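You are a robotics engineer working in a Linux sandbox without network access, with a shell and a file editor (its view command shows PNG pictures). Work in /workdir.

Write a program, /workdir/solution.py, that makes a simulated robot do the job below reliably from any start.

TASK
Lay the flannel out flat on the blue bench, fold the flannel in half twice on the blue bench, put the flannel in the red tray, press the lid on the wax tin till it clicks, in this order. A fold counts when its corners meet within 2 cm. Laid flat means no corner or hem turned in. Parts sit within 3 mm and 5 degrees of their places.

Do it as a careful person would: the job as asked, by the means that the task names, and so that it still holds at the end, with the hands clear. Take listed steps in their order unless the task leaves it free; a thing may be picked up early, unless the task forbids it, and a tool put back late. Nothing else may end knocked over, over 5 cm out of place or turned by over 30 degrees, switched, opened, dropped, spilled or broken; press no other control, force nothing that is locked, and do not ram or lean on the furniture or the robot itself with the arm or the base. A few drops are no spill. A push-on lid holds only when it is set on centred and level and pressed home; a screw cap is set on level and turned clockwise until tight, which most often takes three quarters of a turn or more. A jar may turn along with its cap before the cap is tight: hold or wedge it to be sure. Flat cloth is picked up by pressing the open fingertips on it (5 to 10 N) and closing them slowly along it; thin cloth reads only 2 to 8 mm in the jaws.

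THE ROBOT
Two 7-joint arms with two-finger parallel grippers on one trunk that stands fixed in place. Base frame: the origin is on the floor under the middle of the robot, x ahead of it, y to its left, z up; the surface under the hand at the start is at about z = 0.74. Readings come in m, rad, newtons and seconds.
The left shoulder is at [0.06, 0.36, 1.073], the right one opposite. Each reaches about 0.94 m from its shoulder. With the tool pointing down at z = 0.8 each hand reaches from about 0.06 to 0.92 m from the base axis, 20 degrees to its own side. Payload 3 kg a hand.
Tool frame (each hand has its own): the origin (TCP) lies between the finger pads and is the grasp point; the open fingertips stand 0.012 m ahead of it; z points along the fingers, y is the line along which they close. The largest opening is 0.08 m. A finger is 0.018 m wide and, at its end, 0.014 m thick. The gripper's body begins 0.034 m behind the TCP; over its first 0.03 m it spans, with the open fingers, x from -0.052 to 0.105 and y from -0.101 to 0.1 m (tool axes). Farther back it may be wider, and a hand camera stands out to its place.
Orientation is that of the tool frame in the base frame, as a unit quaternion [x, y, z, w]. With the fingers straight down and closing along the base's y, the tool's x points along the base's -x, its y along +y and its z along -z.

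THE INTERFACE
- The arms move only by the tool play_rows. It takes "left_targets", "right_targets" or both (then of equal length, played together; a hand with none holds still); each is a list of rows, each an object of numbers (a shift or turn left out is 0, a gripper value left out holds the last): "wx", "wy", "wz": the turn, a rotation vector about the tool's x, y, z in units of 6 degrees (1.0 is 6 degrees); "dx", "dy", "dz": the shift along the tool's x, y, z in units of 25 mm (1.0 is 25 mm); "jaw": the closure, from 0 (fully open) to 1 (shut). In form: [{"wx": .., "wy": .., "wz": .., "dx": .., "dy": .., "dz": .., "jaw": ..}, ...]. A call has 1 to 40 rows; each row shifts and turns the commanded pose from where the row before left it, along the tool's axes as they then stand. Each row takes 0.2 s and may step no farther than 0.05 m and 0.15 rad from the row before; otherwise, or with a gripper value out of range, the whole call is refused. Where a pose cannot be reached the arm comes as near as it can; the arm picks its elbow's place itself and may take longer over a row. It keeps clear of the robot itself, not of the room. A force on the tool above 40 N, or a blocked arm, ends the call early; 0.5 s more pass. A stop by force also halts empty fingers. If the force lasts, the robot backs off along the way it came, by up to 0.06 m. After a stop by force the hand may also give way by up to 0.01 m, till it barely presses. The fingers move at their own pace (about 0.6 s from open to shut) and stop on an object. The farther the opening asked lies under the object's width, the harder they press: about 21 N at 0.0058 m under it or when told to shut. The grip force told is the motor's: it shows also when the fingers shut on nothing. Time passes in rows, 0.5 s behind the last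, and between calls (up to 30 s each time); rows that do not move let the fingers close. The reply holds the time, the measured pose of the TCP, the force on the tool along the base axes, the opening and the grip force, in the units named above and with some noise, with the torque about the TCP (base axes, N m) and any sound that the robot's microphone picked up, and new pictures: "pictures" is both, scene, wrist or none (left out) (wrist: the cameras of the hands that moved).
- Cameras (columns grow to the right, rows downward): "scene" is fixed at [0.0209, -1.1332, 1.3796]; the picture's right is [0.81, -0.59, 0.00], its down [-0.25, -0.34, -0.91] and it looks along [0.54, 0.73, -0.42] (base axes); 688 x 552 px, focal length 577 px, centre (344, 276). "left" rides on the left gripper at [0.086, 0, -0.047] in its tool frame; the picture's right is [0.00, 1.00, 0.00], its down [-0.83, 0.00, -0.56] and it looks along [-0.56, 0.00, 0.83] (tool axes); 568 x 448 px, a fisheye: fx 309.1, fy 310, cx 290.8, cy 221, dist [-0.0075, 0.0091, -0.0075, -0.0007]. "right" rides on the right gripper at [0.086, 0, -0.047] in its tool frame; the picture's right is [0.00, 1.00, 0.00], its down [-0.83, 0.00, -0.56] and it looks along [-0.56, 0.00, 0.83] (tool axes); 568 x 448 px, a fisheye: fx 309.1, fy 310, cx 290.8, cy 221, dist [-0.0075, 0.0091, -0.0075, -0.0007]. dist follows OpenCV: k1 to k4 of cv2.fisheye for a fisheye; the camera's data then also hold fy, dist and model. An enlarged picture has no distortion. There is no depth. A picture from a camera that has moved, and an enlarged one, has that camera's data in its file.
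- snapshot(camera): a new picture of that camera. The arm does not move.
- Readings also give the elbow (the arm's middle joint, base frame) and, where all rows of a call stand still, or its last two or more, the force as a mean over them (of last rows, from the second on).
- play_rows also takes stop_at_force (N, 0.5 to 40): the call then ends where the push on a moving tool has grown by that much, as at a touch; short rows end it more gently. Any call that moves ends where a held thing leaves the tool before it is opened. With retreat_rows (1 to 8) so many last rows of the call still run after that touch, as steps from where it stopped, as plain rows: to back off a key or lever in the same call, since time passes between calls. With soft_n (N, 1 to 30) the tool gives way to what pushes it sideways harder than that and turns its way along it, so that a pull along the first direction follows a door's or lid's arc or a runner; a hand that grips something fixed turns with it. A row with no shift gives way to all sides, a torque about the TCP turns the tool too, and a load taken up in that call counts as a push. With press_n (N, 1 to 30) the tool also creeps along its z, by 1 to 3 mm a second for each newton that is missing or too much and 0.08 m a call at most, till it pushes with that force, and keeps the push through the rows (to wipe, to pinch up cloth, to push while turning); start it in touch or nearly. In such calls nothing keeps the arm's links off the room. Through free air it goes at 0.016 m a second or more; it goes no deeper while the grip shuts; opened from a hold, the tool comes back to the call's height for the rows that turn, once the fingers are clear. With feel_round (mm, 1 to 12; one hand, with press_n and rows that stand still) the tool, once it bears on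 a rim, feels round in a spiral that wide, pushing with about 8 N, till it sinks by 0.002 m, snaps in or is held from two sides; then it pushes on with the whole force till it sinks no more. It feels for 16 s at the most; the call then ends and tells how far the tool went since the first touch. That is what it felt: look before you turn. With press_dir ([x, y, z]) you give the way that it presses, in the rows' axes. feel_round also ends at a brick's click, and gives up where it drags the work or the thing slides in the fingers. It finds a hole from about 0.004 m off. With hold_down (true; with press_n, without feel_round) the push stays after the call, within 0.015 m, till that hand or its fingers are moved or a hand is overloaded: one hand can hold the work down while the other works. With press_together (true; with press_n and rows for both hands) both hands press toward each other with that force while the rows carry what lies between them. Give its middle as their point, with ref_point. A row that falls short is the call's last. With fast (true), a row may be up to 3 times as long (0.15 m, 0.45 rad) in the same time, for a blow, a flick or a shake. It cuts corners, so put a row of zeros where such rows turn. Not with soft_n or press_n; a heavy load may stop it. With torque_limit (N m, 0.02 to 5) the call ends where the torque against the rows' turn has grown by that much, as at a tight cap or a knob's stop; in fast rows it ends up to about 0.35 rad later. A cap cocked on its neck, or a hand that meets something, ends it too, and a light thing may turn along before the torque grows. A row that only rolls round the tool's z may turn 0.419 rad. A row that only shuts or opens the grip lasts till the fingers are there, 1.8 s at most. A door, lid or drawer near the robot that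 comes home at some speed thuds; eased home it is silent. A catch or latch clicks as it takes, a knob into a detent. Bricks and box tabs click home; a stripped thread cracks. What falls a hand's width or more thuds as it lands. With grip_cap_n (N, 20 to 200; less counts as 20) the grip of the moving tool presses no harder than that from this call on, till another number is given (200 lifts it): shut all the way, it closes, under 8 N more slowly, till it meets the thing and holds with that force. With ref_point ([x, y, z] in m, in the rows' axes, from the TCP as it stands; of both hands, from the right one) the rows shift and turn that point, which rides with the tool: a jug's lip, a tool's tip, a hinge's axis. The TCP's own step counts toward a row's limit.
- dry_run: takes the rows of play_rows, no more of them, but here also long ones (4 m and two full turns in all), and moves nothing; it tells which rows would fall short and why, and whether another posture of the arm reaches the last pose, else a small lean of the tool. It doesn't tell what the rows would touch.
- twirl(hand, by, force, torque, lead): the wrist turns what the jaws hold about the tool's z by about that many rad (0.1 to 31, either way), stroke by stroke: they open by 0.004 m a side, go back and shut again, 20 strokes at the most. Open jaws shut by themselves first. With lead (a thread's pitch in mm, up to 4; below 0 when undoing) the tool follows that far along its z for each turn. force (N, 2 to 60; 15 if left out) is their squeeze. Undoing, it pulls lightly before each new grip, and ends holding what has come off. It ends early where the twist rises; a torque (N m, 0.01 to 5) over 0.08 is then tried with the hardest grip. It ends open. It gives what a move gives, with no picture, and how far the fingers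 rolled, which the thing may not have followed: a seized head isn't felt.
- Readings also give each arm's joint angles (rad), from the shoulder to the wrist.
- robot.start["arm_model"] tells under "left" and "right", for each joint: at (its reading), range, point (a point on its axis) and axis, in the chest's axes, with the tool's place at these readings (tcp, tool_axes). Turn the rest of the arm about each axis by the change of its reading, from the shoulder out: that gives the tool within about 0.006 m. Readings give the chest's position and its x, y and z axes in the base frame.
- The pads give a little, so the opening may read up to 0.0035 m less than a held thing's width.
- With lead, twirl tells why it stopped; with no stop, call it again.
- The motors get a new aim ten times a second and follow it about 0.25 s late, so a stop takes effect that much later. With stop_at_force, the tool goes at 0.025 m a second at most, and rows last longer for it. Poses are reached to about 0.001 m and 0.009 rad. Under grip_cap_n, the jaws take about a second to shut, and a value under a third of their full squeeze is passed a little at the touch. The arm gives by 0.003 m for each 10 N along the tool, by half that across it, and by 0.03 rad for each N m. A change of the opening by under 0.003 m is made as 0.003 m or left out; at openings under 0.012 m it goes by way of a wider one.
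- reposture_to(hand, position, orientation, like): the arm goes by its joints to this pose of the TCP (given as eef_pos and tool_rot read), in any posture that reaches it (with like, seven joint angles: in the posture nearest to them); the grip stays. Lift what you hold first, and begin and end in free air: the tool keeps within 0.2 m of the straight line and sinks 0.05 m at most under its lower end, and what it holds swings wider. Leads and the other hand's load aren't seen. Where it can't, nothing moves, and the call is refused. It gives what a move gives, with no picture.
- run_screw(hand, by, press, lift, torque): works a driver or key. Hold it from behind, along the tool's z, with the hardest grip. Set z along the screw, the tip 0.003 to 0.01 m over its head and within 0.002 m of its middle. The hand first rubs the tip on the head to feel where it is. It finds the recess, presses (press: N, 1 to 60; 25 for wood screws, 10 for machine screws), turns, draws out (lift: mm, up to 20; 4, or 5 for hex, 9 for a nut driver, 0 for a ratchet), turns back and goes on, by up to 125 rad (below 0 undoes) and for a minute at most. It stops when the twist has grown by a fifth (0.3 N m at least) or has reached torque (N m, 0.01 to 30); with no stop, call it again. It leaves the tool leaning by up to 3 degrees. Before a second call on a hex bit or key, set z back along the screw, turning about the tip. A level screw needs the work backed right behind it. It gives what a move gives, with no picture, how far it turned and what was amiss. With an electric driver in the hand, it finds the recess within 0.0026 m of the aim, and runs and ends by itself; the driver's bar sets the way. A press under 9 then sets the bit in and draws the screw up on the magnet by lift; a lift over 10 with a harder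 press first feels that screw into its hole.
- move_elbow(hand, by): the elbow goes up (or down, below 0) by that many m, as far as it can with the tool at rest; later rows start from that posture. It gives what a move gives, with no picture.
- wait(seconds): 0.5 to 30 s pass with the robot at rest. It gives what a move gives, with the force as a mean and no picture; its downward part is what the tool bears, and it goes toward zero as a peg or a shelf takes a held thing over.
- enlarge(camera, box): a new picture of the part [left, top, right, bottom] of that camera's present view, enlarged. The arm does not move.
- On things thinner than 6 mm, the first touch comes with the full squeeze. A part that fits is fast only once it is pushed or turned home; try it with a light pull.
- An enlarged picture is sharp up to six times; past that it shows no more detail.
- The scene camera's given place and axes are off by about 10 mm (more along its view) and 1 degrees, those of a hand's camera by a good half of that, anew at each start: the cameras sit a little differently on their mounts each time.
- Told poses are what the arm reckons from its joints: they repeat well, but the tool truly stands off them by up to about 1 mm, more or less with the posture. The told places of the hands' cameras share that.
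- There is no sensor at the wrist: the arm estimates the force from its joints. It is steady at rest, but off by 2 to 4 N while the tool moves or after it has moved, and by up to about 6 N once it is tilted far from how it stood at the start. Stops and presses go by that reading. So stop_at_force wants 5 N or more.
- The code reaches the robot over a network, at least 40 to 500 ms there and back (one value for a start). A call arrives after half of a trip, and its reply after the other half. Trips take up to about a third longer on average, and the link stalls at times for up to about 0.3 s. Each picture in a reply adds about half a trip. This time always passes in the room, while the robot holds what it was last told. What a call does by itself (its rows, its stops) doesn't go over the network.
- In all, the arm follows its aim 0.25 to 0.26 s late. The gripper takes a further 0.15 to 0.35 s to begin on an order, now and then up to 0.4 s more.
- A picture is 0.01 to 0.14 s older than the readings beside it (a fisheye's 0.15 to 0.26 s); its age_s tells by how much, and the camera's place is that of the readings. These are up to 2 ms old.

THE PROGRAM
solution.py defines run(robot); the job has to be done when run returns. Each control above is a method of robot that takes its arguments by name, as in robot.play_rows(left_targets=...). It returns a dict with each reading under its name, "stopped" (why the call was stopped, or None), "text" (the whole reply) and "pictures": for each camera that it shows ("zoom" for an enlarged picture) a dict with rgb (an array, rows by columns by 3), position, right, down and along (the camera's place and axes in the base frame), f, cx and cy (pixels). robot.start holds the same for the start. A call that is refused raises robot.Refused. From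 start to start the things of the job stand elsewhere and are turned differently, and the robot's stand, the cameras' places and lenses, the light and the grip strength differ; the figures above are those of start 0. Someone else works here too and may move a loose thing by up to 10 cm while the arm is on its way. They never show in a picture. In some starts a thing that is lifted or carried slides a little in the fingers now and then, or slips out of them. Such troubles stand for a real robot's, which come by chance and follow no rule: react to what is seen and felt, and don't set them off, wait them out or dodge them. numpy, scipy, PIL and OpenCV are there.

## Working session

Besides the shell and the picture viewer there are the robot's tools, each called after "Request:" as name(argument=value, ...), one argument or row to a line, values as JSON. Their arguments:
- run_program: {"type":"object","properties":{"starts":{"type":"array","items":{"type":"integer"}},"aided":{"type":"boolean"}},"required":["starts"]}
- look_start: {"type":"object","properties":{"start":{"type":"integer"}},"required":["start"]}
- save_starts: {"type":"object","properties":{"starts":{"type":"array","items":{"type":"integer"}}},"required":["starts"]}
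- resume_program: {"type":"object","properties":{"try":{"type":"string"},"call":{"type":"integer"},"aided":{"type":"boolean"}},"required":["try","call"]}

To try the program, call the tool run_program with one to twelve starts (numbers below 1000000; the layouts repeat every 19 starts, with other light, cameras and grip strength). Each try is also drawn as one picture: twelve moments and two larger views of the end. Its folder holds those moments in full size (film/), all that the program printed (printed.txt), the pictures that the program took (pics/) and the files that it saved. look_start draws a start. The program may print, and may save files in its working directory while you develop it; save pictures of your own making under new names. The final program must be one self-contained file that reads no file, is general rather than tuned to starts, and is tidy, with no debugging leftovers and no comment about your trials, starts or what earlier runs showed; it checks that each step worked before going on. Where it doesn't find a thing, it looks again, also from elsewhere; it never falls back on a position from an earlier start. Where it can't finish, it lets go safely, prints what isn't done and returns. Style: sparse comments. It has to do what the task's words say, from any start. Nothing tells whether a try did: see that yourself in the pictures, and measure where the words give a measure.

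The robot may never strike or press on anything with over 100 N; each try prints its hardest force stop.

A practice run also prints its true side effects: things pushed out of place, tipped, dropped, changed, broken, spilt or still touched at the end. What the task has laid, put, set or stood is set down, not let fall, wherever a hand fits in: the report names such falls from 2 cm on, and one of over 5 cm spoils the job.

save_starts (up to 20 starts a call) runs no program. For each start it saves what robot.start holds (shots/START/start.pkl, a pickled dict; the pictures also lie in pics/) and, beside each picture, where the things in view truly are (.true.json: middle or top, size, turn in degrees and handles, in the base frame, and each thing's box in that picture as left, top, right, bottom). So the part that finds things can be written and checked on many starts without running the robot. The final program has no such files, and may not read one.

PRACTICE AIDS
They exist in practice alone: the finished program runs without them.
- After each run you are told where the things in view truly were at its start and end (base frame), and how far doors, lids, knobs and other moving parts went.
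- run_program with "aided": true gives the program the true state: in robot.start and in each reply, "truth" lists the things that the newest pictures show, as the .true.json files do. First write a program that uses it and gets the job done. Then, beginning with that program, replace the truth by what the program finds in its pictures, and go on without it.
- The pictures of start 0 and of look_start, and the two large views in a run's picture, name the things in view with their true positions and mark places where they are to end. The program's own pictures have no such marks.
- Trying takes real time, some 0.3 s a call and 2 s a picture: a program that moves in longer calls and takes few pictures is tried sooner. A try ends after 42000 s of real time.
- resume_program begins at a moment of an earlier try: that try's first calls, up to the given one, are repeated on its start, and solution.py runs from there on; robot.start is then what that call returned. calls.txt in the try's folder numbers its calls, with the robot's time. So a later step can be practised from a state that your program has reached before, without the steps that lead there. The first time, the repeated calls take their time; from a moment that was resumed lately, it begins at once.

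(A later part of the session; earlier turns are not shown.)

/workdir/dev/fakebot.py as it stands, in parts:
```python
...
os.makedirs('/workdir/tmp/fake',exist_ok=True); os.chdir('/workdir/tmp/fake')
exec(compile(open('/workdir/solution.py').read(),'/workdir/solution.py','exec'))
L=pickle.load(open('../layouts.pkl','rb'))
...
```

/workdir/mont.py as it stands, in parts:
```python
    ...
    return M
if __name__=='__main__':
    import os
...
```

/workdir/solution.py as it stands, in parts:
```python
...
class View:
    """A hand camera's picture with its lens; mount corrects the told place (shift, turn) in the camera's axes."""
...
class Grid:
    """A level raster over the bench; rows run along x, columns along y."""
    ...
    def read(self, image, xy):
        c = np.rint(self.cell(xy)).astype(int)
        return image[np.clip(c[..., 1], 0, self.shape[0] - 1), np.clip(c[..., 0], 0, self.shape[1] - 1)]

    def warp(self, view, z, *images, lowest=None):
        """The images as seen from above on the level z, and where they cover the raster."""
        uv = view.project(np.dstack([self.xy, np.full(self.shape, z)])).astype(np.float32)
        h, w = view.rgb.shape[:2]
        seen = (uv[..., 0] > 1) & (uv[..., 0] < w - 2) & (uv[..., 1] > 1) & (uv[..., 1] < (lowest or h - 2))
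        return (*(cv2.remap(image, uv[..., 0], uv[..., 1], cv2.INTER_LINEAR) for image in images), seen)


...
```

Request:
run_program(
  starts=[165,166,167,168,169,170,171,172,173,174,175,176],
  aided=false,
)

```text
start 165: the program ran to its end; ended at 952 s after 380 calls; force stops 0; side effects: none; picture: runs/066_start165/film.png
truly, at the start (base frame, m): flannel middle [0.578, -0.204, 0.761], its own corners [[0.602, -0.215, 0.741], [0.683, -0.254, 0.741], [0.61, -0.3, 0.741], [0.438, -0.132, 0.741]], 33% lying open; blue bench top [0.748, -0.3, 0.74], turned -90.0 degrees; red tray top [0.6, 0.13, 0.744], turned -90.0 degrees; wax tin middle [0.632, -0.435, 0.753], turned 69.0 degrees; wax tin lid middle [0.747, -0.594, 0.746], turned -99.0 degrees; red tray middle [0.6, 0.13, 0.755], turned -90.0 degrees
truly, at the end (base frame, m): flannel middle [0.59, 0.124, 0.747], its own corners [[0.511, 0.049, 0.745], [0.509, 0.05, 0.745], [0.508, 0.05, 0.749], [0.519, 0.059, 0.765]], 26% lying open; blue bench top [0.748, -0.3, 0.74], turned -90.0 degrees; red tray top [0.6, 0.13, 0.744], turned -90.0 degrees; wax tin middle [0.633, -0.436, 0.753], turned 69.0 degrees; wax tin lid middle [0.633, -0.436, 0.764], turned -100.0 degrees; red tray middle [0.6, 0.13, 0.755], turned -90.0 degrees
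Trying again: a hand has lost the flannel.
Trying again: a hand has lost the flannel.
Trying again: the lower layer has stayed behind.
The flannel lies folded in the tray and the lid has clicked home.

start 166: the program ran to its end; ended at 459 s after 189 calls; force stops 0; side effects: none; picture: runs/066_start166/film.png
truly, at the start (base frame, m): flannel middle [0.582, -0.121, 0.758], its own corners [[0.61, -0.129, 0.741], [0.657, -0.208, 0.744], [0.556, -0.22, 0.741], [0.519, -0.07, 0.741]], 24% lying open; blue bench top [0.748, -0.25, 0.74], turned -90.0 degrees; red tray top [0.6, 0.18, 0.744], turned -90.0 degrees; wax tin middle [0.615, -0.327, 0.753], turned 140.0 degrees; wax tin lid middle [0.532, -0.468, 0.746], turned 126.0 degrees; red tray middle [0.6, 0.18, 0.755], turned -90.0 degrees
truly, at the end (base frame, m): flannel middle [0.581, 0.174, 0.747], its own corners [[0.506, 0.093, 0.745], [0.503, 0.1, 0.752], [0.499, 0.096, 0.751], [0.501, 0.095, 0.746]], 26% lying open; blue bench top [0.748, -0.25, 0.74], turned -90.0 degrees; red tray top [0.6, 0.18, 0.744], turned -90.0 degrees; wax tin middle [0.617, -0.327, 0.753], turned 139.0 degrees; wax tin lid middle [0.617, -0.327, 0.764], turned 125.0 degrees; red tray middle [0.6, 0.18, 0.755], turned -90.0 degrees
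The flannel lies folded in the tray and the lid has clicked home.

start 167: the program ran to its end; ended at 561 s after 233 calls; force stops 1, the hardest at 40 N; side effects: none; picture: runs/066_start167/film.png
truly, at the start (base frame, m): flannel middle [0.553, -0.104, 0.761], its own corners [[0.562, -0.103, 0.741], [0.639, -0.179, 0.741], [0.566, -0.218, 0.741], [0.482, -0.028, 0.741]], 29% lying open; blue bench top [0.648, -0.2, 0.74], turned -90.0 degrees; red tray top [0.5, 0.23, 0.744], turned -90.0 degrees; wax tin middle [0.621, -0.433, 0.753], turned 10.0 degrees; wax tin lid middle [0.437, -0.407, 0.746], turned 22.0 degrees; red tray middle [0.5, 0.23, 0.755], turned -90.0 degrees
truly, at the end (base frame, m): flannel middle [0.482, 0.221, 0.747], its own corners [[0.407, 0.14, 0.745], [0.406, 0.141, 0.753], [0.401, 0.144, 0.748], [0.402, 0.142, 0.746]], 27% lying open; blue bench top [0.648, -0.2, 0.74], turned -90.0 degrees; red tray top [0.5, 0.23, 0.744], turned -90.0 degrees; wax tin middle [0.626, -0.436, 0.753], turned 8.0 degrees; wax tin lid middle [0.626, -0.436, 0.764], turned 24.0 degrees; red tray middle [0.5, 0.23, 0.755], turned -90.0 degrees
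Trying again: the grip on the lid is off.
The flannel lies folded in the tray and the lid has clicked home.

start 168: the program ran to its end; ended at 374 s after 135 calls; force stops 0; side effects: none; picture: runs/066_start168/film.png
truly, at the start (base frame, m): flannel middle [0.469, -0.176, 0.761], its own corners [[0.479, -0.16, 0.741], [0.59, -0.205, 0.741], [0.498, -0.27, 0.741], [0.3, -0.119, 0.741]], 33% lying open; blue bench top [0.648, -0.25, 0.74], turned -90.0 degrees; red tray top [0.5, 0.18, 0.744], turned -90.0 degrees; wax tin middle [0.443, -0.4, 0.753], turned 161.0 degrees; wax tin lid middle [0.553, -0.379, 0.746], turned -55.0 degrees; red tray middle [0.5, 0.18, 0.755], turned -90.0 degrees
truly, at the end (base frame, m): flannel middle [0.487, 0.172, 0.747], its own corners [[0.407, 0.094, 0.752], [0.404, 0.096, 0.751], [0.405, 0.095, 0.75], [0.409, 0.096, 0.745]], 27% lying open; blue bench top [0.648, -0.25, 0.74], turned -90.0 degrees; red tray top [0.5, 0.18, 0.744], turned -90.0 degrees; wax tin middle [0.443, -0.401, 0.753], turned 161.0 degrees; wax tin lid middle [0.443, -0.401, 0.764], turned -55.0 degrees; red tray middle [0.5, 0.18, 0.755], turned -90.0 degrees
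The flannel lies folded in the tray and the lid has clicked home.

start 169: the program ran to its end; ended at 4357 s after 1758 calls; force stops 4, the hardest at 40 N; side effects: none; picture: runs/066_start169/film.png
truly, at the start (base frame, m): flannel middle [0.447, -0.099, 0.76], its own corners [[0.473, -0.087, 0.741], [0.549, -0.156, 0.741], [0.458, -0.193, 0.741], [0.312, -0.019, 0.741]], 34% lying open; blue bench top [0.597, -0.15, 0.74], turned -90.0 degrees; red tray top [0.45, 0.28, 0.744], turned -90.0 degrees; wax tin middle [0.416, -0.295, 0.753], turned 72.0 degrees; wax tin lid middle [0.514, -0.375, 0.746], turned -102.0 degrees; red tray middle [0.45, 0.28, 0.755], turned -90.0 degrees
truly, at the end (base frame, m): flannel middle [0.524, -0.003, 0.75], its own corners [[0.562, -0.168, 0.746], [0.415, 0.055, 0.741], [0.409, 0.062, 0.746], [0.586, -0.154, 0.741]], 33% lying open; blue bench top [0.597, -0.15, 0.74], turned -90.0 degrees; red tray top [0.45, 0.28, 0.744], turned -90.0 degrees; wax tin middle [0.416, -0.295, 0.753], turned 72.0 degrees; wax tin lid middle [0.514, -0.375, 0.746], turned -102.0 degrees; red tray middle [0.45, 0.28, 0.755], turned -90.0 degrees
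Trying again: the second fold has not come out right.
Trying again: the second fold has not come out right.
Trying again: the second fold has not come out right.
Trying again: the lower layer has stayed behind.
Trying again: putting it in the tray has not come out right.
Trying again: the lower layer has stayed behind.
Trying again: a hand has lost the flannel.
Trying again: a hand has lost the flannel.
Trying again: a hand has lost the flannel.
Trying again: a hand has lost the flannel.
Trying again: the first fold has not come out right.
Trying again: a hand has lost the flannel.
Trying again: a hand has lost the flannel.
Trying again: the second fold has not come out right.
Stopped: the flannel would not come right. Not done: laying the flannel flat, the first fold, the second fold, putting it in the tray, pressing the lid on.

start 170: the program ran to its end; ended at 410 s after 160 calls; force stops 1, the hardest at 40 N; side effects: none; picture: runs/066_start170/film.png
truly, at the start (base frame, m): flannel middle [0.443, -0.053, 0.758], its own corners [[0.453, -0.06, 0.741], [0.526, -0.131, 0.741], [0.448, -0.165, 0.741], [0.34, 0.054, 0.741]], 33% lying open; blue bench top [0.597, -0.15, 0.74], turned -90.0 degrees; red tray top [0.45, 0.28, 0.744], turned -90.0 degrees; wax tin middle [0.374, -0.206, 0.753], turned 161.0 degrees; wax tin lid middle [0.389, -0.34, 0.746], turned 64.0 degrees; red tray middle [0.45, 0.28, 0.755], turned -90.0 degrees
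truly, at the end (base frame, m): flannel middle [0.44, 0.277, 0.747], its own corners [[0.359, 0.206, 0.756], [0.352, 0.206, 0.748], [0.356, 0.203, 0.747], [0.363, 0.2, 0.747]], 26% lying open; blue bench top [0.597, -0.15, 0.74], turned -90.0 degrees; red tray top [0.45, 0.28, 0.744], turned -90.0 degrees; wax tin middle [0.38, -0.213, 0.753], turned 155.0 degrees; wax tin lid middle [0.38, -0.213, 0.764], turned 63.0 degrees; red tray middle [0.45, 0.28, 0.755], turned -90.0 degrees
The flannel lies folded in the tray and the lid has clicked home.

start 171: the program ran to its end; ended at 471 s after 168 calls; force stops 1, the hardest at 40 N; side effects: none; picture: runs/066_start171/film.png
truly, at the start (base frame, m): flannel middle [0.463, -0.04, 0.761], its own corners [[0.476, -0.032, 0.741], [0.558, -0.106, 0.741], [0.484, -0.158, 0.741], [0.381, 0.052, 0.742]], 31% lying open; blue bench top [0.598, -0.15, 0.74], turned -90.0 degrees; red tray top [0.45, 0.28, 0.744], turned -90.0 degrees; wax tin middle [0.358, -0.33, 0.753], turned -133.0 degrees; wax tin lid middle [0.617, -0.331, 0.746], turned -179.0 degrees; red tray middle [0.45, 0.28, 0.755], turned -90.0 degrees
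truly, at the end (base frame, m): flannel middle [0.439, 0.267, 0.747], its own corners [[0.363, 0.183, 0.749], [0.364, 0.183, 0.751], [0.367, 0.186, 0.745], [0.364, 0.184, 0.747]], 26% lying open; blue bench top [0.598, -0.15, 0.74], turned -90.0 degrees; red tray top [0.45, 0.28, 0.744], turned -90.0 degrees; wax tin middle [0.357, -0.332, 0.753], turned -133.0 degrees; wax tin lid middle [0.357, -0.332, 0.764], turned -179.0 degrees; red tray middle [0.45, 0.28, 0.755], turned -90.0 degrees
Trying again: the lid has moved.
The flannel lies folded in the tray and the lid has clicked home.

start 172: the program ran to its end; ended at 2578 s after 1002 calls; force stops 1, the hardest at 40 N; side effects: none; picture: runs/066_start172/film.png
truly, at the start (base frame, m): flannel middle [0.579, -0.124, 0.76], its own corners [[0.592, -0.132, 0.741], [0.626, -0.227, 0.741], [0.56, -0.239, 0.741], [0.504, 0.028, 0.741]], 33% lying open; blue bench top [0.698, -0.2, 0.74], turned -90.0 degrees; red tray top [0.55, 0.23, 0.744], turned -90.0 degrees; wax tin middle [0.432, -0.412, 0.753], turned 103.0 degrees; wax tin lid middle [0.542, -0.353, 0.746], turned -97.0 degrees; red tray middle [0.55, 0.23, 0.755], turned -90.0 degrees
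truly, at the end (base frame, m): flannel middle [0.533, 0.221, 0.748], its own corners [[0.453, 0.14, 0.749], [0.463, 0.139, 0.745], [0.459, 0.141, 0.758], [0.452, 0.143, 0.75]], 27% lying open; blue bench top [0.698, -0.2, 0.74], turned -90.0 degrees; red tray top [0.55, 0.23, 0.744], turned -90.0 degrees; wax tin middle [0.434, -0.412, 0.753], turned 103.0 degrees; wax tin lid middle [0.434, -0.412, 0.764], turned -97.0 degrees; red tray middle [0.55, 0.23, 0.755], turned -90.0 degrees
Trying again: a pinch has missed.
Trying again: putting it in the tray has not come out right.
Trying again: the crease is wedged in the jaws.
Trying again: putting it in the tray has not come out right.
Trying again: a pinch has missed.
Trying again: a hand has lost the flannel.
Trying again: a pinch has missed.
Trying again: the second fold has not come out right.
Trying again: the lower layer has stayed behind.
Trying again: the crease is wedged in the jaws.
Trying again: the first fold has not come out right.
Trying again: the crease is wedged in the jaws.
Trying again: the crease is wedged in the jaws.
Trying again: the lower layer has stayed behind.
Trying again: the first fold has not come out right.
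The flannel lies folded in the tray and the lid has clicked home.

start 173: the program ran to its end; ended at 443 s after 177 calls; force stops 0; side effects: none; picture: runs/066_start173/film.png
truly, at the start (base frame, m): flannel middle [0.48, -0.119, 0.761], its own corners [[0.504, -0.107, 0.741], [0.604, -0.145, 0.741], [0.503, -0.225, 0.741], [0.367, -0.09, 0.741]], 30% lying open; blue bench top [0.648, -0.2, 0.74], turned -90.0 degrees; red tray top [0.5, 0.23, 0.744], turned -90.0 degrees; wax tin middle [0.388, -0.311, 0.753], turned 172.0 degrees; wax tin lid middle [0.512, -0.31, 0.746], turned -14.0 degrees; red tray middle [0.5, 0.23, 0.755], turned -90.0 degrees
truly, at the end (base frame, m): flannel middle [0.48, 0.223, 0.747], its own corners [[0.402, 0.146, 0.749], [0.408, 0.143, 0.745], [0.401, 0.145, 0.746], [0.399, 0.147, 0.747]], 27% lying open; blue bench top [0.648, -0.2, 0.74], turned -90.0 degrees; red tray top [0.5, 0.23, 0.744], turned -90.0 degrees; wax tin middle [0.387, -0.306, 0.753], turned 172.0 degrees; wax tin lid middle [0.387, -0.306, 0.764], turned -15.0 degrees; red tray middle [0.5, 0.23, 0.755], turned -90.0 degrees
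The flannel lies folded in the tray and the lid has clicked home.

start 174: the program ran to its end; ended at 4507 s after 1831 calls; force stops 0; side effects: none; picture: runs/066_start174/film.png
truly, at the start (base frame, m): flannel middle [0.6, -0.114, 0.759], its own corners [[0.605, -0.126, 0.743], [0.656, -0.209, 0.741], [0.565, -0.215, 0.741], [0.559, -0.031, 0.741]], 27% lying open; blue bench top [0.748, -0.25, 0.74], turned -90.0 degrees; red tray top [0.6, 0.18, 0.744], turned -90.0 degrees; wax tin middle [0.599, -0.466, 0.753], turned -139.0 degrees; wax tin lid middle [0.77, -0.459, 0.746], turned 63.0 degrees; red tray middle [0.6, 0.18, 0.755], turned -90.0 degrees
truly, at the end (base frame, m): flannel middle [0.63, -0.164, 0.742], its own corners [[0.542, -0.383, 0.741], [0.844, -0.247, 0.751], [0.717, 0.054, 0.741], [0.449, -0.089, 0.741]], 96% lying open; blue bench top [0.748, -0.25, 0.74], turned -90.0 degrees; red tray top [0.6, 0.18, 0.744], turned -90.0 degrees; wax tin middle [0.599, -0.466, 0.753], turned -139.0 degrees; wax tin lid middle [0.77, -0.459, 0.746], turned 63.0 degrees; red tray middle [0.6, 0.18, 0.755], turned -90.0 degrees
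Trying again: a pinch has missed.
Trying again: the second fold has not come out right.
Trying again: putting it in the tray has not come out right.
Trying again: the second fold has not come out right.
Trying again: the first fold has not come out right.
Trying again: the first fold has not come out right.
Trying again: a pinch has missed.
Trying again: a hand has lost the flannel.
Stopped: the flannel would not come right. Not done: laying the flannel flat, the first fold, the second fold, putting it in the tray, pressing the lid on.

start 175: the program ran to its end; ended at 905 s after 362 calls; force stops 4, the hardest at 40 N; side effects: none; picture: runs/066_start175/film.png
truly, at the start (base frame, m): flannel middle [0.476, -0.074, 0.761], its own corners [[0.494, -0.081, 0.741], [0.528, -0.174, 0.741], [0.436, -0.155, 0.741], [0.43, 0.077, 0.741]], 29% lying open; blue bench top [0.598, -0.2, 0.74], turned -90.0 degrees; red tray top [0.45, 0.23, 0.744], turned -90.0 degrees; wax tin middle [0.423, -0.297, 0.753], turned 60.0 degrees; wax tin lid middle [0.408, -0.439, 0.746], turned 87.0 degrees; red tray middle [0.45, 0.23, 0.755], turned -90.0 degrees
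truly, at the end (base frame, m): flannel middle [0.439, 0.226, 0.748], its own corners [[0.359, 0.15, 0.753], [0.354, 0.153, 0.751], [0.356, 0.149, 0.752], [0.362, 0.149, 0.745]], 26% lying open; blue bench top [0.598, -0.2, 0.74], turned -90.0 degrees; red tray top [0.45, 0.23, 0.744], turned -90.0 degrees; wax tin middle [0.423, -0.297, 0.753], turned 60.0 degrees; wax tin lid middle [0.423, -0.297, 0.764], turned 88.0 degrees; red tray middle [0.45, 0.23, 0.755], turned -90.0 degrees
The flannel lies folded in the tray and the lid has clicked home.

start 176: the program ran to its end; ended at 580 s after 238 calls; force stops 0; side effects: none; picture: runs/066_start176/film.png
truly, at the start (base frame, m): flannel middle [0.494, -0.135, 0.761], its own corners [[0.512, -0.131, 0.741], [0.561, -0.226, 0.741], [0.474, -0.222, 0.741], [0.453, -0.002, 0.741]], 30% lying open; blue bench top [0.648, -0.2, 0.74], turned -90.0 degrees; red tray top [0.5, 0.23, 0.744], turned -90.0 degrees; wax tin middle [0.737, -0.397, 0.753], turned -123.0 degrees; wax tin lid middle [0.394, -0.346, 0.746], turned -158.0 degrees; red tray middle [0.5, 0.23, 0.755], turned -90.0 degrees
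truly, at the end (base frame, m): flannel middle [0.479, 0.223, 0.748], its own corners [[0.404, 0.142, 0.749], [0.403, 0.143, 0.745], [0.399, 0.142, 0.746], [0.397, 0.146, 0.748]], 27% lying open; blue bench top [0.648, -0.2, 0.74], turned -90.0 degrees; red tray top [0.5, 0.23, 0.744], turned -90.0 degrees; wax tin middle [0.738, -0.399, 0.753], turned -122.0 degrees; wax tin lid middle [0.738, -0.399, 0.764], turned -157.0 degrees; red tray middle [0.5, 0.23, 0.755], turned -90.0 degrees
Trying again: a pinch has missed.
Trying again: the first fold has not come out right.
The flannel lies folded in the tray and the lid has clicked home.
```

```bash
cd /workdir; ls runs/066_start174; ls runs/066_start174/pics | wc -l; ls runs/066_start174/pics | sed -n 1,16p; sed -n 1,30p runs/066_start174/calls.txt | cut -c1-200; cat runs/066_start174/pics/$(ls runs/066_start174/pics | grep json | sed -n 20p) | cut -c1-700; ls -l --time-style=full-iso runs/066_*/calls.txt | awk '{print $7,$9}'
```

```text
calls.txt
film
film.png
pics
printed.txt
solution.py
866
000_left.json
000_left.png
000_right.json
000_right.png
000_scene.json
000_scene.png
001_left.json
001_left.png
001_right.json
001_right.png
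002_left.json
002_left.png
002_right.json
002_right.png
004_left.json
004_left.png
1 2.7 s play_rows
2 5.9 s play_rows
3 14.3 s play_rows
4 17.5 s reposture_to
5 18.8 s dry_run
6 21.0 s play_rows
7 22.2 s play_rows
8 23.4 s play_rows
9 24.5 s play_rows
10 38.9 s play_rows
11 39.8 s play_rows
12 42.4 s play_rows
13 44.5 s play_rows
14 46.0 s dry_run
15 47.9 s play_rows
16 51.8 s play_rows
17 54.5 s play_rows
18 57.2 s play_rows
19 59.8 s dry_run
20 60.0 s dry_run
21 62.2 s play_rows
22 63.5 s play_rows
23 64.6 s play_rows
24 65.8 s play_rows
25 66.7 s play_rows
26 76.3 s play_rows
27 77.2 s play_rows
28 80.0 s play_rows
29 82.5 s play_rows
30 84.1 s dry_run
{"position": [0.6097, 0.0795, 1.1272], "right": [1.0, 0.0019, -0.0002], "down": [0.0018, -0.8277, 0.5612], "along": [0.0009, -0.5612, -0.8277], "f": 309.1, "cx": 290.8, "cy": 221.0, "fy": 310.0, "dist": [-0.0075, 0.0091, -0.0075, -0.0007], "model": "fisheye", "age_s": 0.222}
00:00:00.000000000 runs/066_start165/calls.txt
00:00:00.000000000 runs/066_start166/calls.txt
00:00:00.000000000 runs/066_start167/calls.txt
00:00:00.000000000 runs/066_start168/calls.txt
00:00:00.000000000 runs/066_start169/calls.txt
00:00:00.000000000 runs/066_start170/calls.txt
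00:00:00.000000000 runs/066_start171/calls.txt
00:00:00.000000000 runs/066_start172/calls.txt
00:00:00.000000000 runs/066_start173/calls.txt
00:00:00.000000000 runs/066_start174/calls.txt
00:00:00.000000000 runs/066_start175/calls.txt
00:00:00.000000000 runs/066_start176/calls.txt
```

View /workdir/runs/066_start174/film.png

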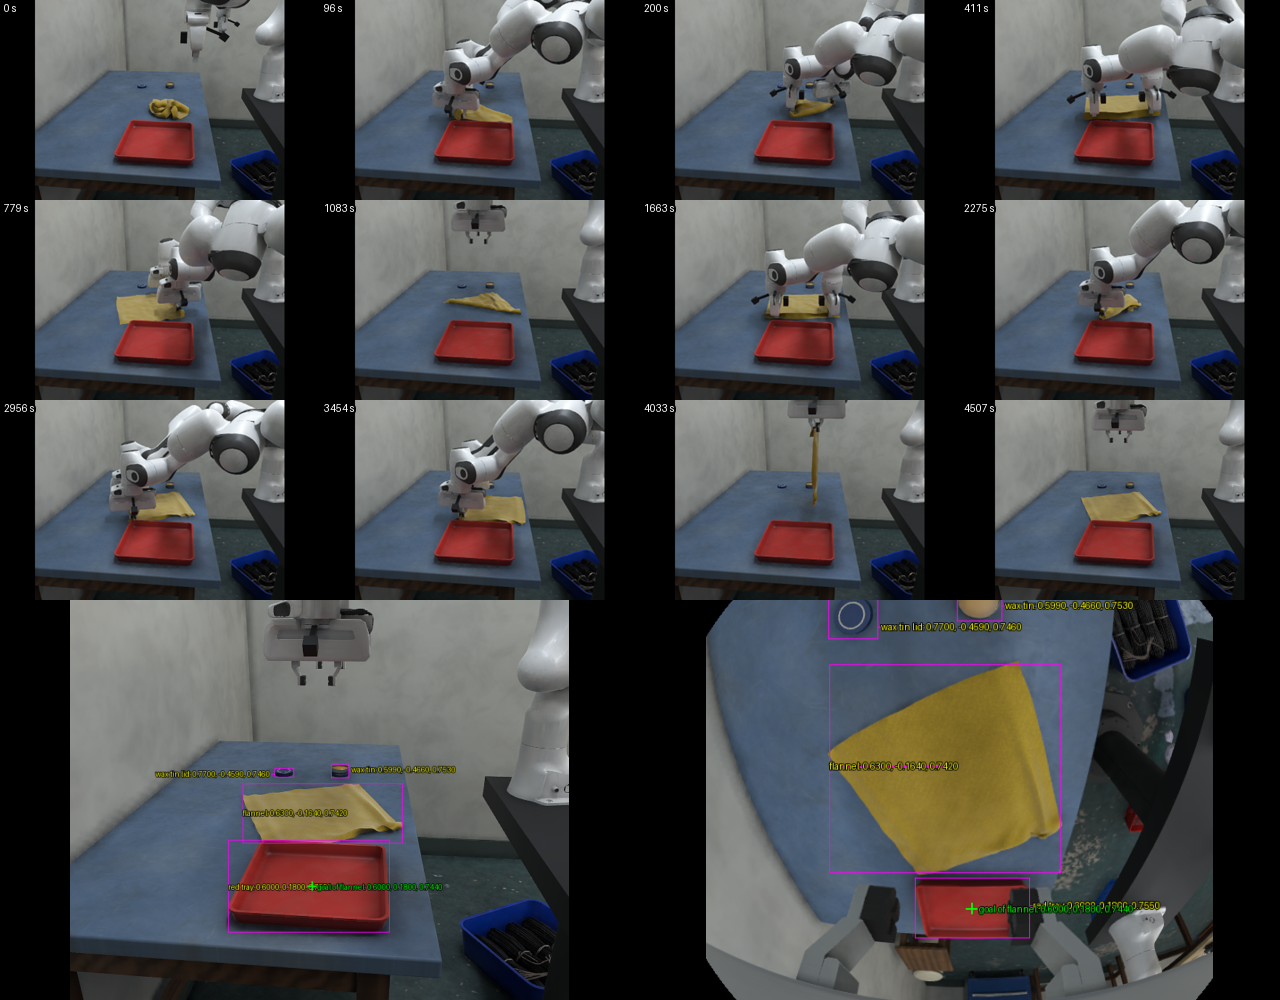

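View /workdir/runs/066_start169/film.png

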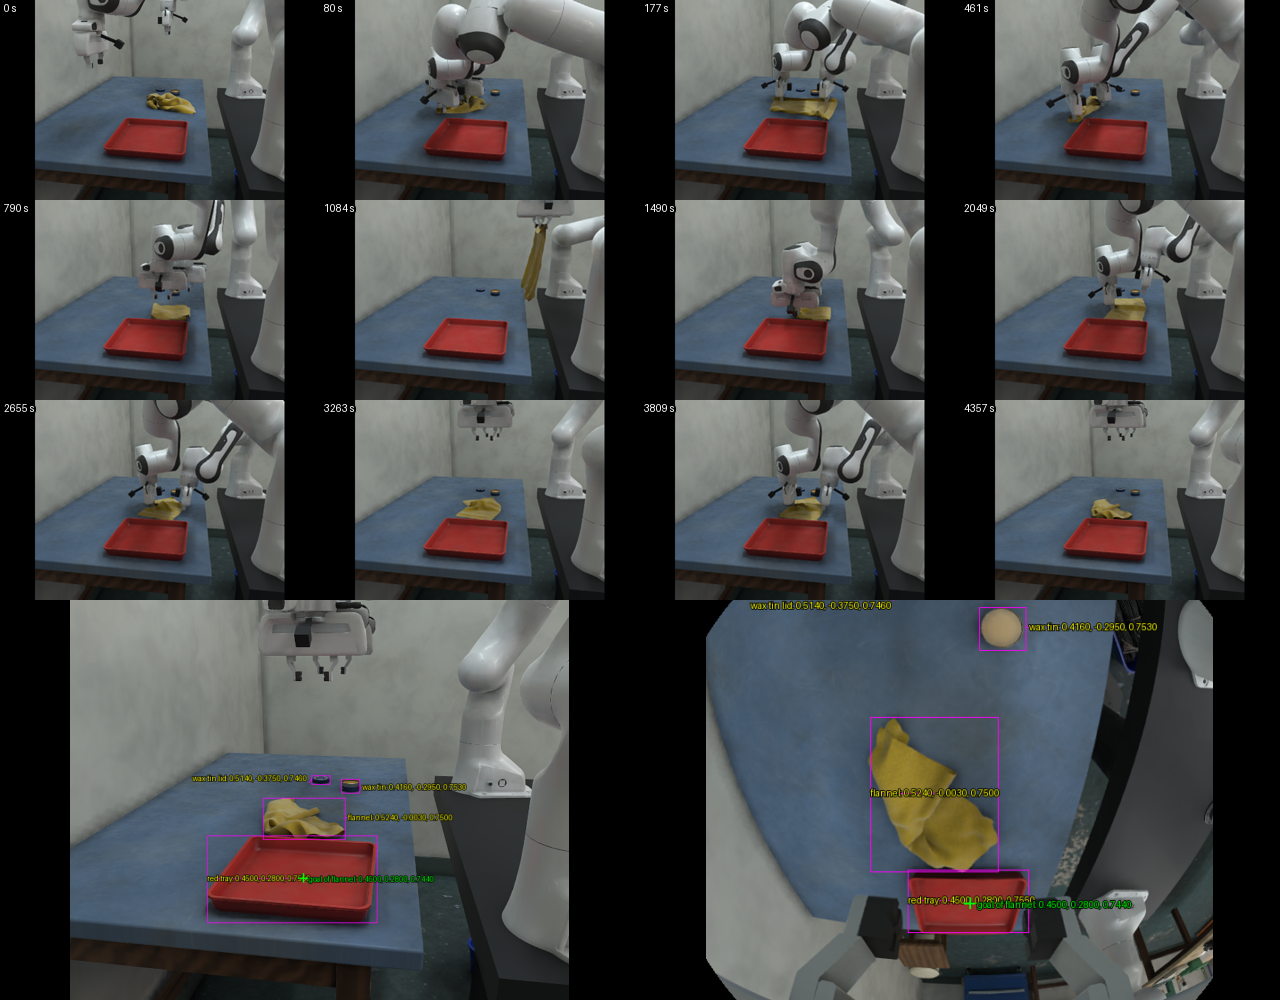

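```bash
cd /workdir; cat > dev/mm.py <<'E'
import sys,glob,json
exec(open('/workdir/solution.py').read())
def load(f,h):
    p=json.load(open(f[:-4]+'.json')); p['rgb']=cv2.imread(f)[...,::-1]; return View(p,h)
if __name__=='__main__':
  for n in sys.argv[1:]:
    g=Grid([0.27,-0.42],[0.88,0.2],0.004); ims=[]
    for f in sorted(glob.glob(f'runs/066_start{n}/pics/*_left.png'),key=lambda f:int(f.split('/')[-1].split('_')[0])):
        p=json.load(open(f[:-4]+'.json'))
        if abs(p['position'][2]-1.127)>0.004 or p['right'][0]<0.99: continue
        v=load(f,'left'); im=g.warp(v,0.742,v.rgb)[0][...,::-1].copy()
        cv2.putText(im,f'{len(ims)}:'+f.split('/')[-1].split('_')[0],(2,12),0,0.4,(255,255,255)); ims.append(im)
    while len(ims)%12: ims.append(ims[0]*0)
    cv2.imwrite(f'tmp/m{n}.png',np.vstack([np.hstack(ims[i:i+12]) for i in range(0,len(ims),12)]))
E
python3 dev/mm.py 174 169 172
```

```text
(no output)
```

View /workdir/tmp/m174.png

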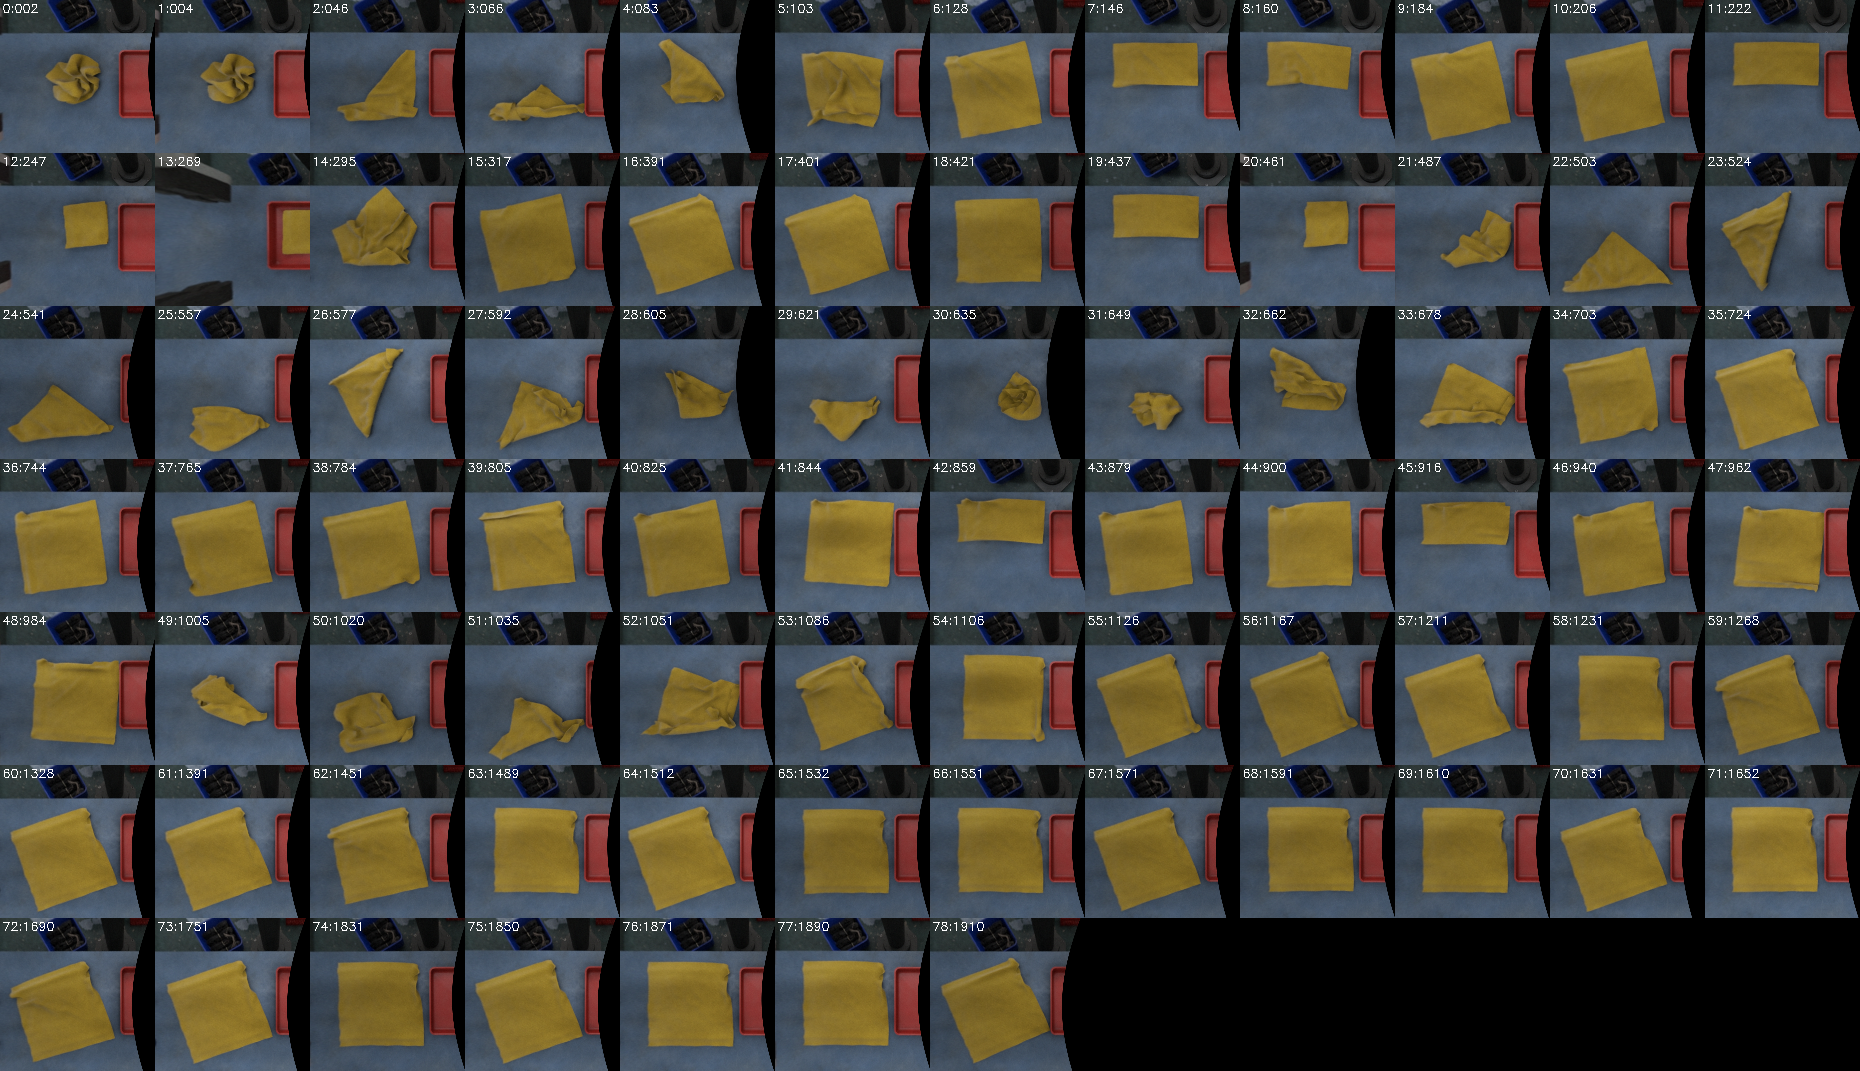

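View /workdir/tmp/m169.png

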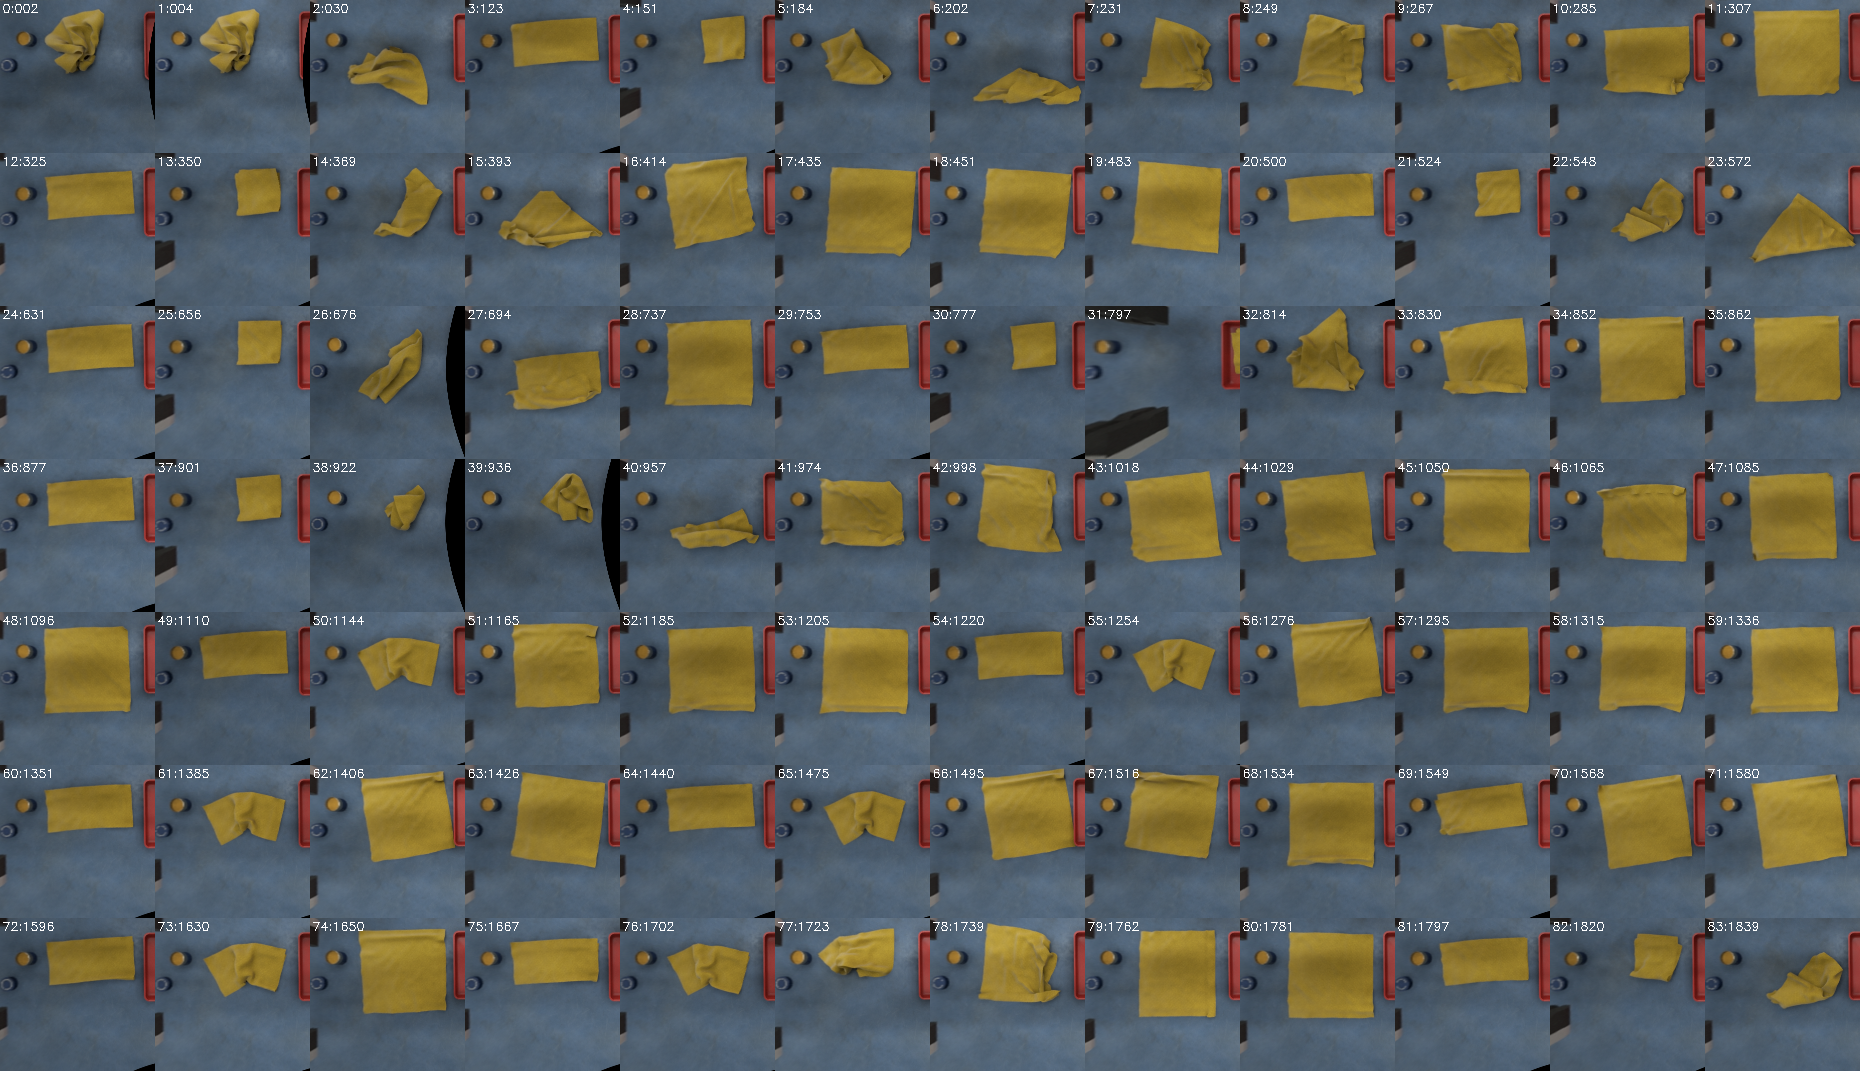

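```bash
cd /workdir; cat > dev/mh.py <<'E'
import sys,glob,json,numpy as np
n=sys.argv[1]
for f in sorted(glob.glob(f'runs/066_start{n}/pics/*_left.json'),key=lambda f:int(f.split('/')[-1].split('_')[0])):
    k=int(f.split('/')[-1].split('_')[0])
    if not int(sys.argv[2])<=k<=int(sys.argv[3]): continue
    out=[]
    for h in('left','right'):
        try: p=json.load(open(f.replace('left',h)))
        except: continue
        x=-0.83*np.array(p['down'])-0.56*np.array(p['along']); z=-0.56*np.array(p['down'])+0.83*np.array(p['along'])
        t=np.array(p['position'])-0.086*x+0.047*z
        out.append((t[:2].round(2).tolist(),round(np.degrees(np.arctan2(-x[1],-x[0])))))
    if t[2]<0.9: print(k,out)
E
python3 dev/mh.py 174 1000 1950; python3 - <<'E'
import cv2,numpy as np
exec(open('dev/mm.py').read().split("if __name__")[0])
g=Grid([0.36,-0.42],[0.88,0.1],0.0013); ims=[]
for k in (1086,1106,1126,1231,1489,1512,1532,1551):
    v=load(f'runs/066_start174/pics/{k}_left.png','left'); im=g.warp(v,0.742,v.rgb)[0][...,::-1].copy(); cv2.putText(im,str(k),(2,14),0,0.5,(255,255,255)); ims.append(im)
cv2.imwrite('tmp/mz.png',np.vstack([np.hstack(ims[:4]),np.hstack(ims[4:])]))
E
```

```text
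1007 [([0.67, -0.03], -60), ([0.55, -0.21], 30)]
1022 [([0.71, -0.05], 0), ([0.65, -0.27], 60)]
1038 [([0.65, -0.13], -30), ([0.82, -0.28], 90)]
1054 [([0.63, 0.03], -120), ([0.53, -0.19], 30)]
1069 [([0.51, -0.05], -110), ([0.46, -0.19], 79)]
1088 [([0.71, -0.01], -71), ([0.78, -0.21], 116)]
1109 [([0.48, -0.02], -97), ([0.48, -0.24], 89)]
1129 [([0.73, -0.02], -63), ([0.81, -0.23], 119)]
1149 [([0.48, -0.03], -92), ([0.47, -0.25], 90)]
1170 [([0.71, -0.01], -62), ([0.8, -0.23], 121)]
1189 [([0.48, -0.04], -93), ([0.48, -0.25], 92)]
1213 [([0.73, -0.01], -70), ([0.81, -0.24], 118)]
1234 [([0.75, -0.01], -90), ([0.75, -0.26], 103)]
1252 [([0.48, -0.04], -93), ([0.48, -0.26], 90)]
1271 [([0.73, -0.01], -73), ([0.8, -0.26], 116)]
1292 [([0.75, -0.01], -90), ([0.75, -0.26], 100)]
1312 [([0.48, -0.05], -95), ([0.48, -0.27], 89)]
1332 [([0.73, -0.01], -74), ([0.81, -0.24], 119)]
1352 [([0.75, -0.02], -94), ([0.75, -0.27], 100)]
1370 [([0.48, -0.04], -95), ([0.48, -0.26], 90)]
1394 [([0.73, -0.01], -74), ([0.81, -0.24], 119)]
1414 [([0.75, -0.01], -92), ([0.75, -0.26], 101)]
1433 [([0.48, -0.04], -93), ([0.48, -0.26], 90)]
1453 [([0.73, 0.0], -80), ([0.79, -0.24], 112)]
1471 [([0.74, -0.01], -93), ([0.75, -0.27], 102)]
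1492 [([0.48, -0.04], -96), ([0.48, -0.26], 86)]
1515 [([0.72, -0.01], -75), ([0.81, -0.25], 116)]
1535 [([0.75, -0.01], -95), ([0.75, -0.27], 102)]
1553 [([0.48, -0.04], -96), ([0.48, -0.26], 85)]
1574 [([0.73, -0.01], -73), ([0.81, -0.25], 118)]
1593 [([0.74, -0.01], -94), ([0.74, -0.26], 97)]
1612 [([0.48, -0.05], -96), ([0.48, -0.27], 85)]
1634 [([0.73, -0.01], -74), ([0.81, -0.24], 118)]
1654 [([0.74, -0.02], -93), ([0.74, -0.27], 100)]
1673 [([0.48, -0.05], -94), ([0.47, -0.27], 90)]
1693 [([0.73, -0.01], -76), ([0.8, -0.26], 116)]
1713 [([0.75, -0.01], -95), ([0.75, -0.26], 102)]
1734 [([0.48, -0.04], -97), ([0.48, -0.26], 85)]
1754 [([0.73, -0.02], -65), ([0.81, -0.24], 117)]
1773 [([0.49, -0.04], -96), ([0.48, -0.26], 85)]
1793 [([0.72, -0.01], -72), ([0.81, -0.24], 117)]
1813 [([0.75, -0.01], -94), ([0.75, -0.26], 100)]
1833 [([0.48, -0.05], -96), ([0.48, -0.27], 90)]
1853 [([0.72, -0.0], -73), ([0.8, -0.24], 117)]
1873 [([0.75, -0.01], -95), ([0.75, -0.27], 102)]
1892 [([0.48, -0.04], -96), ([0.48, -0.26], 90)]
```

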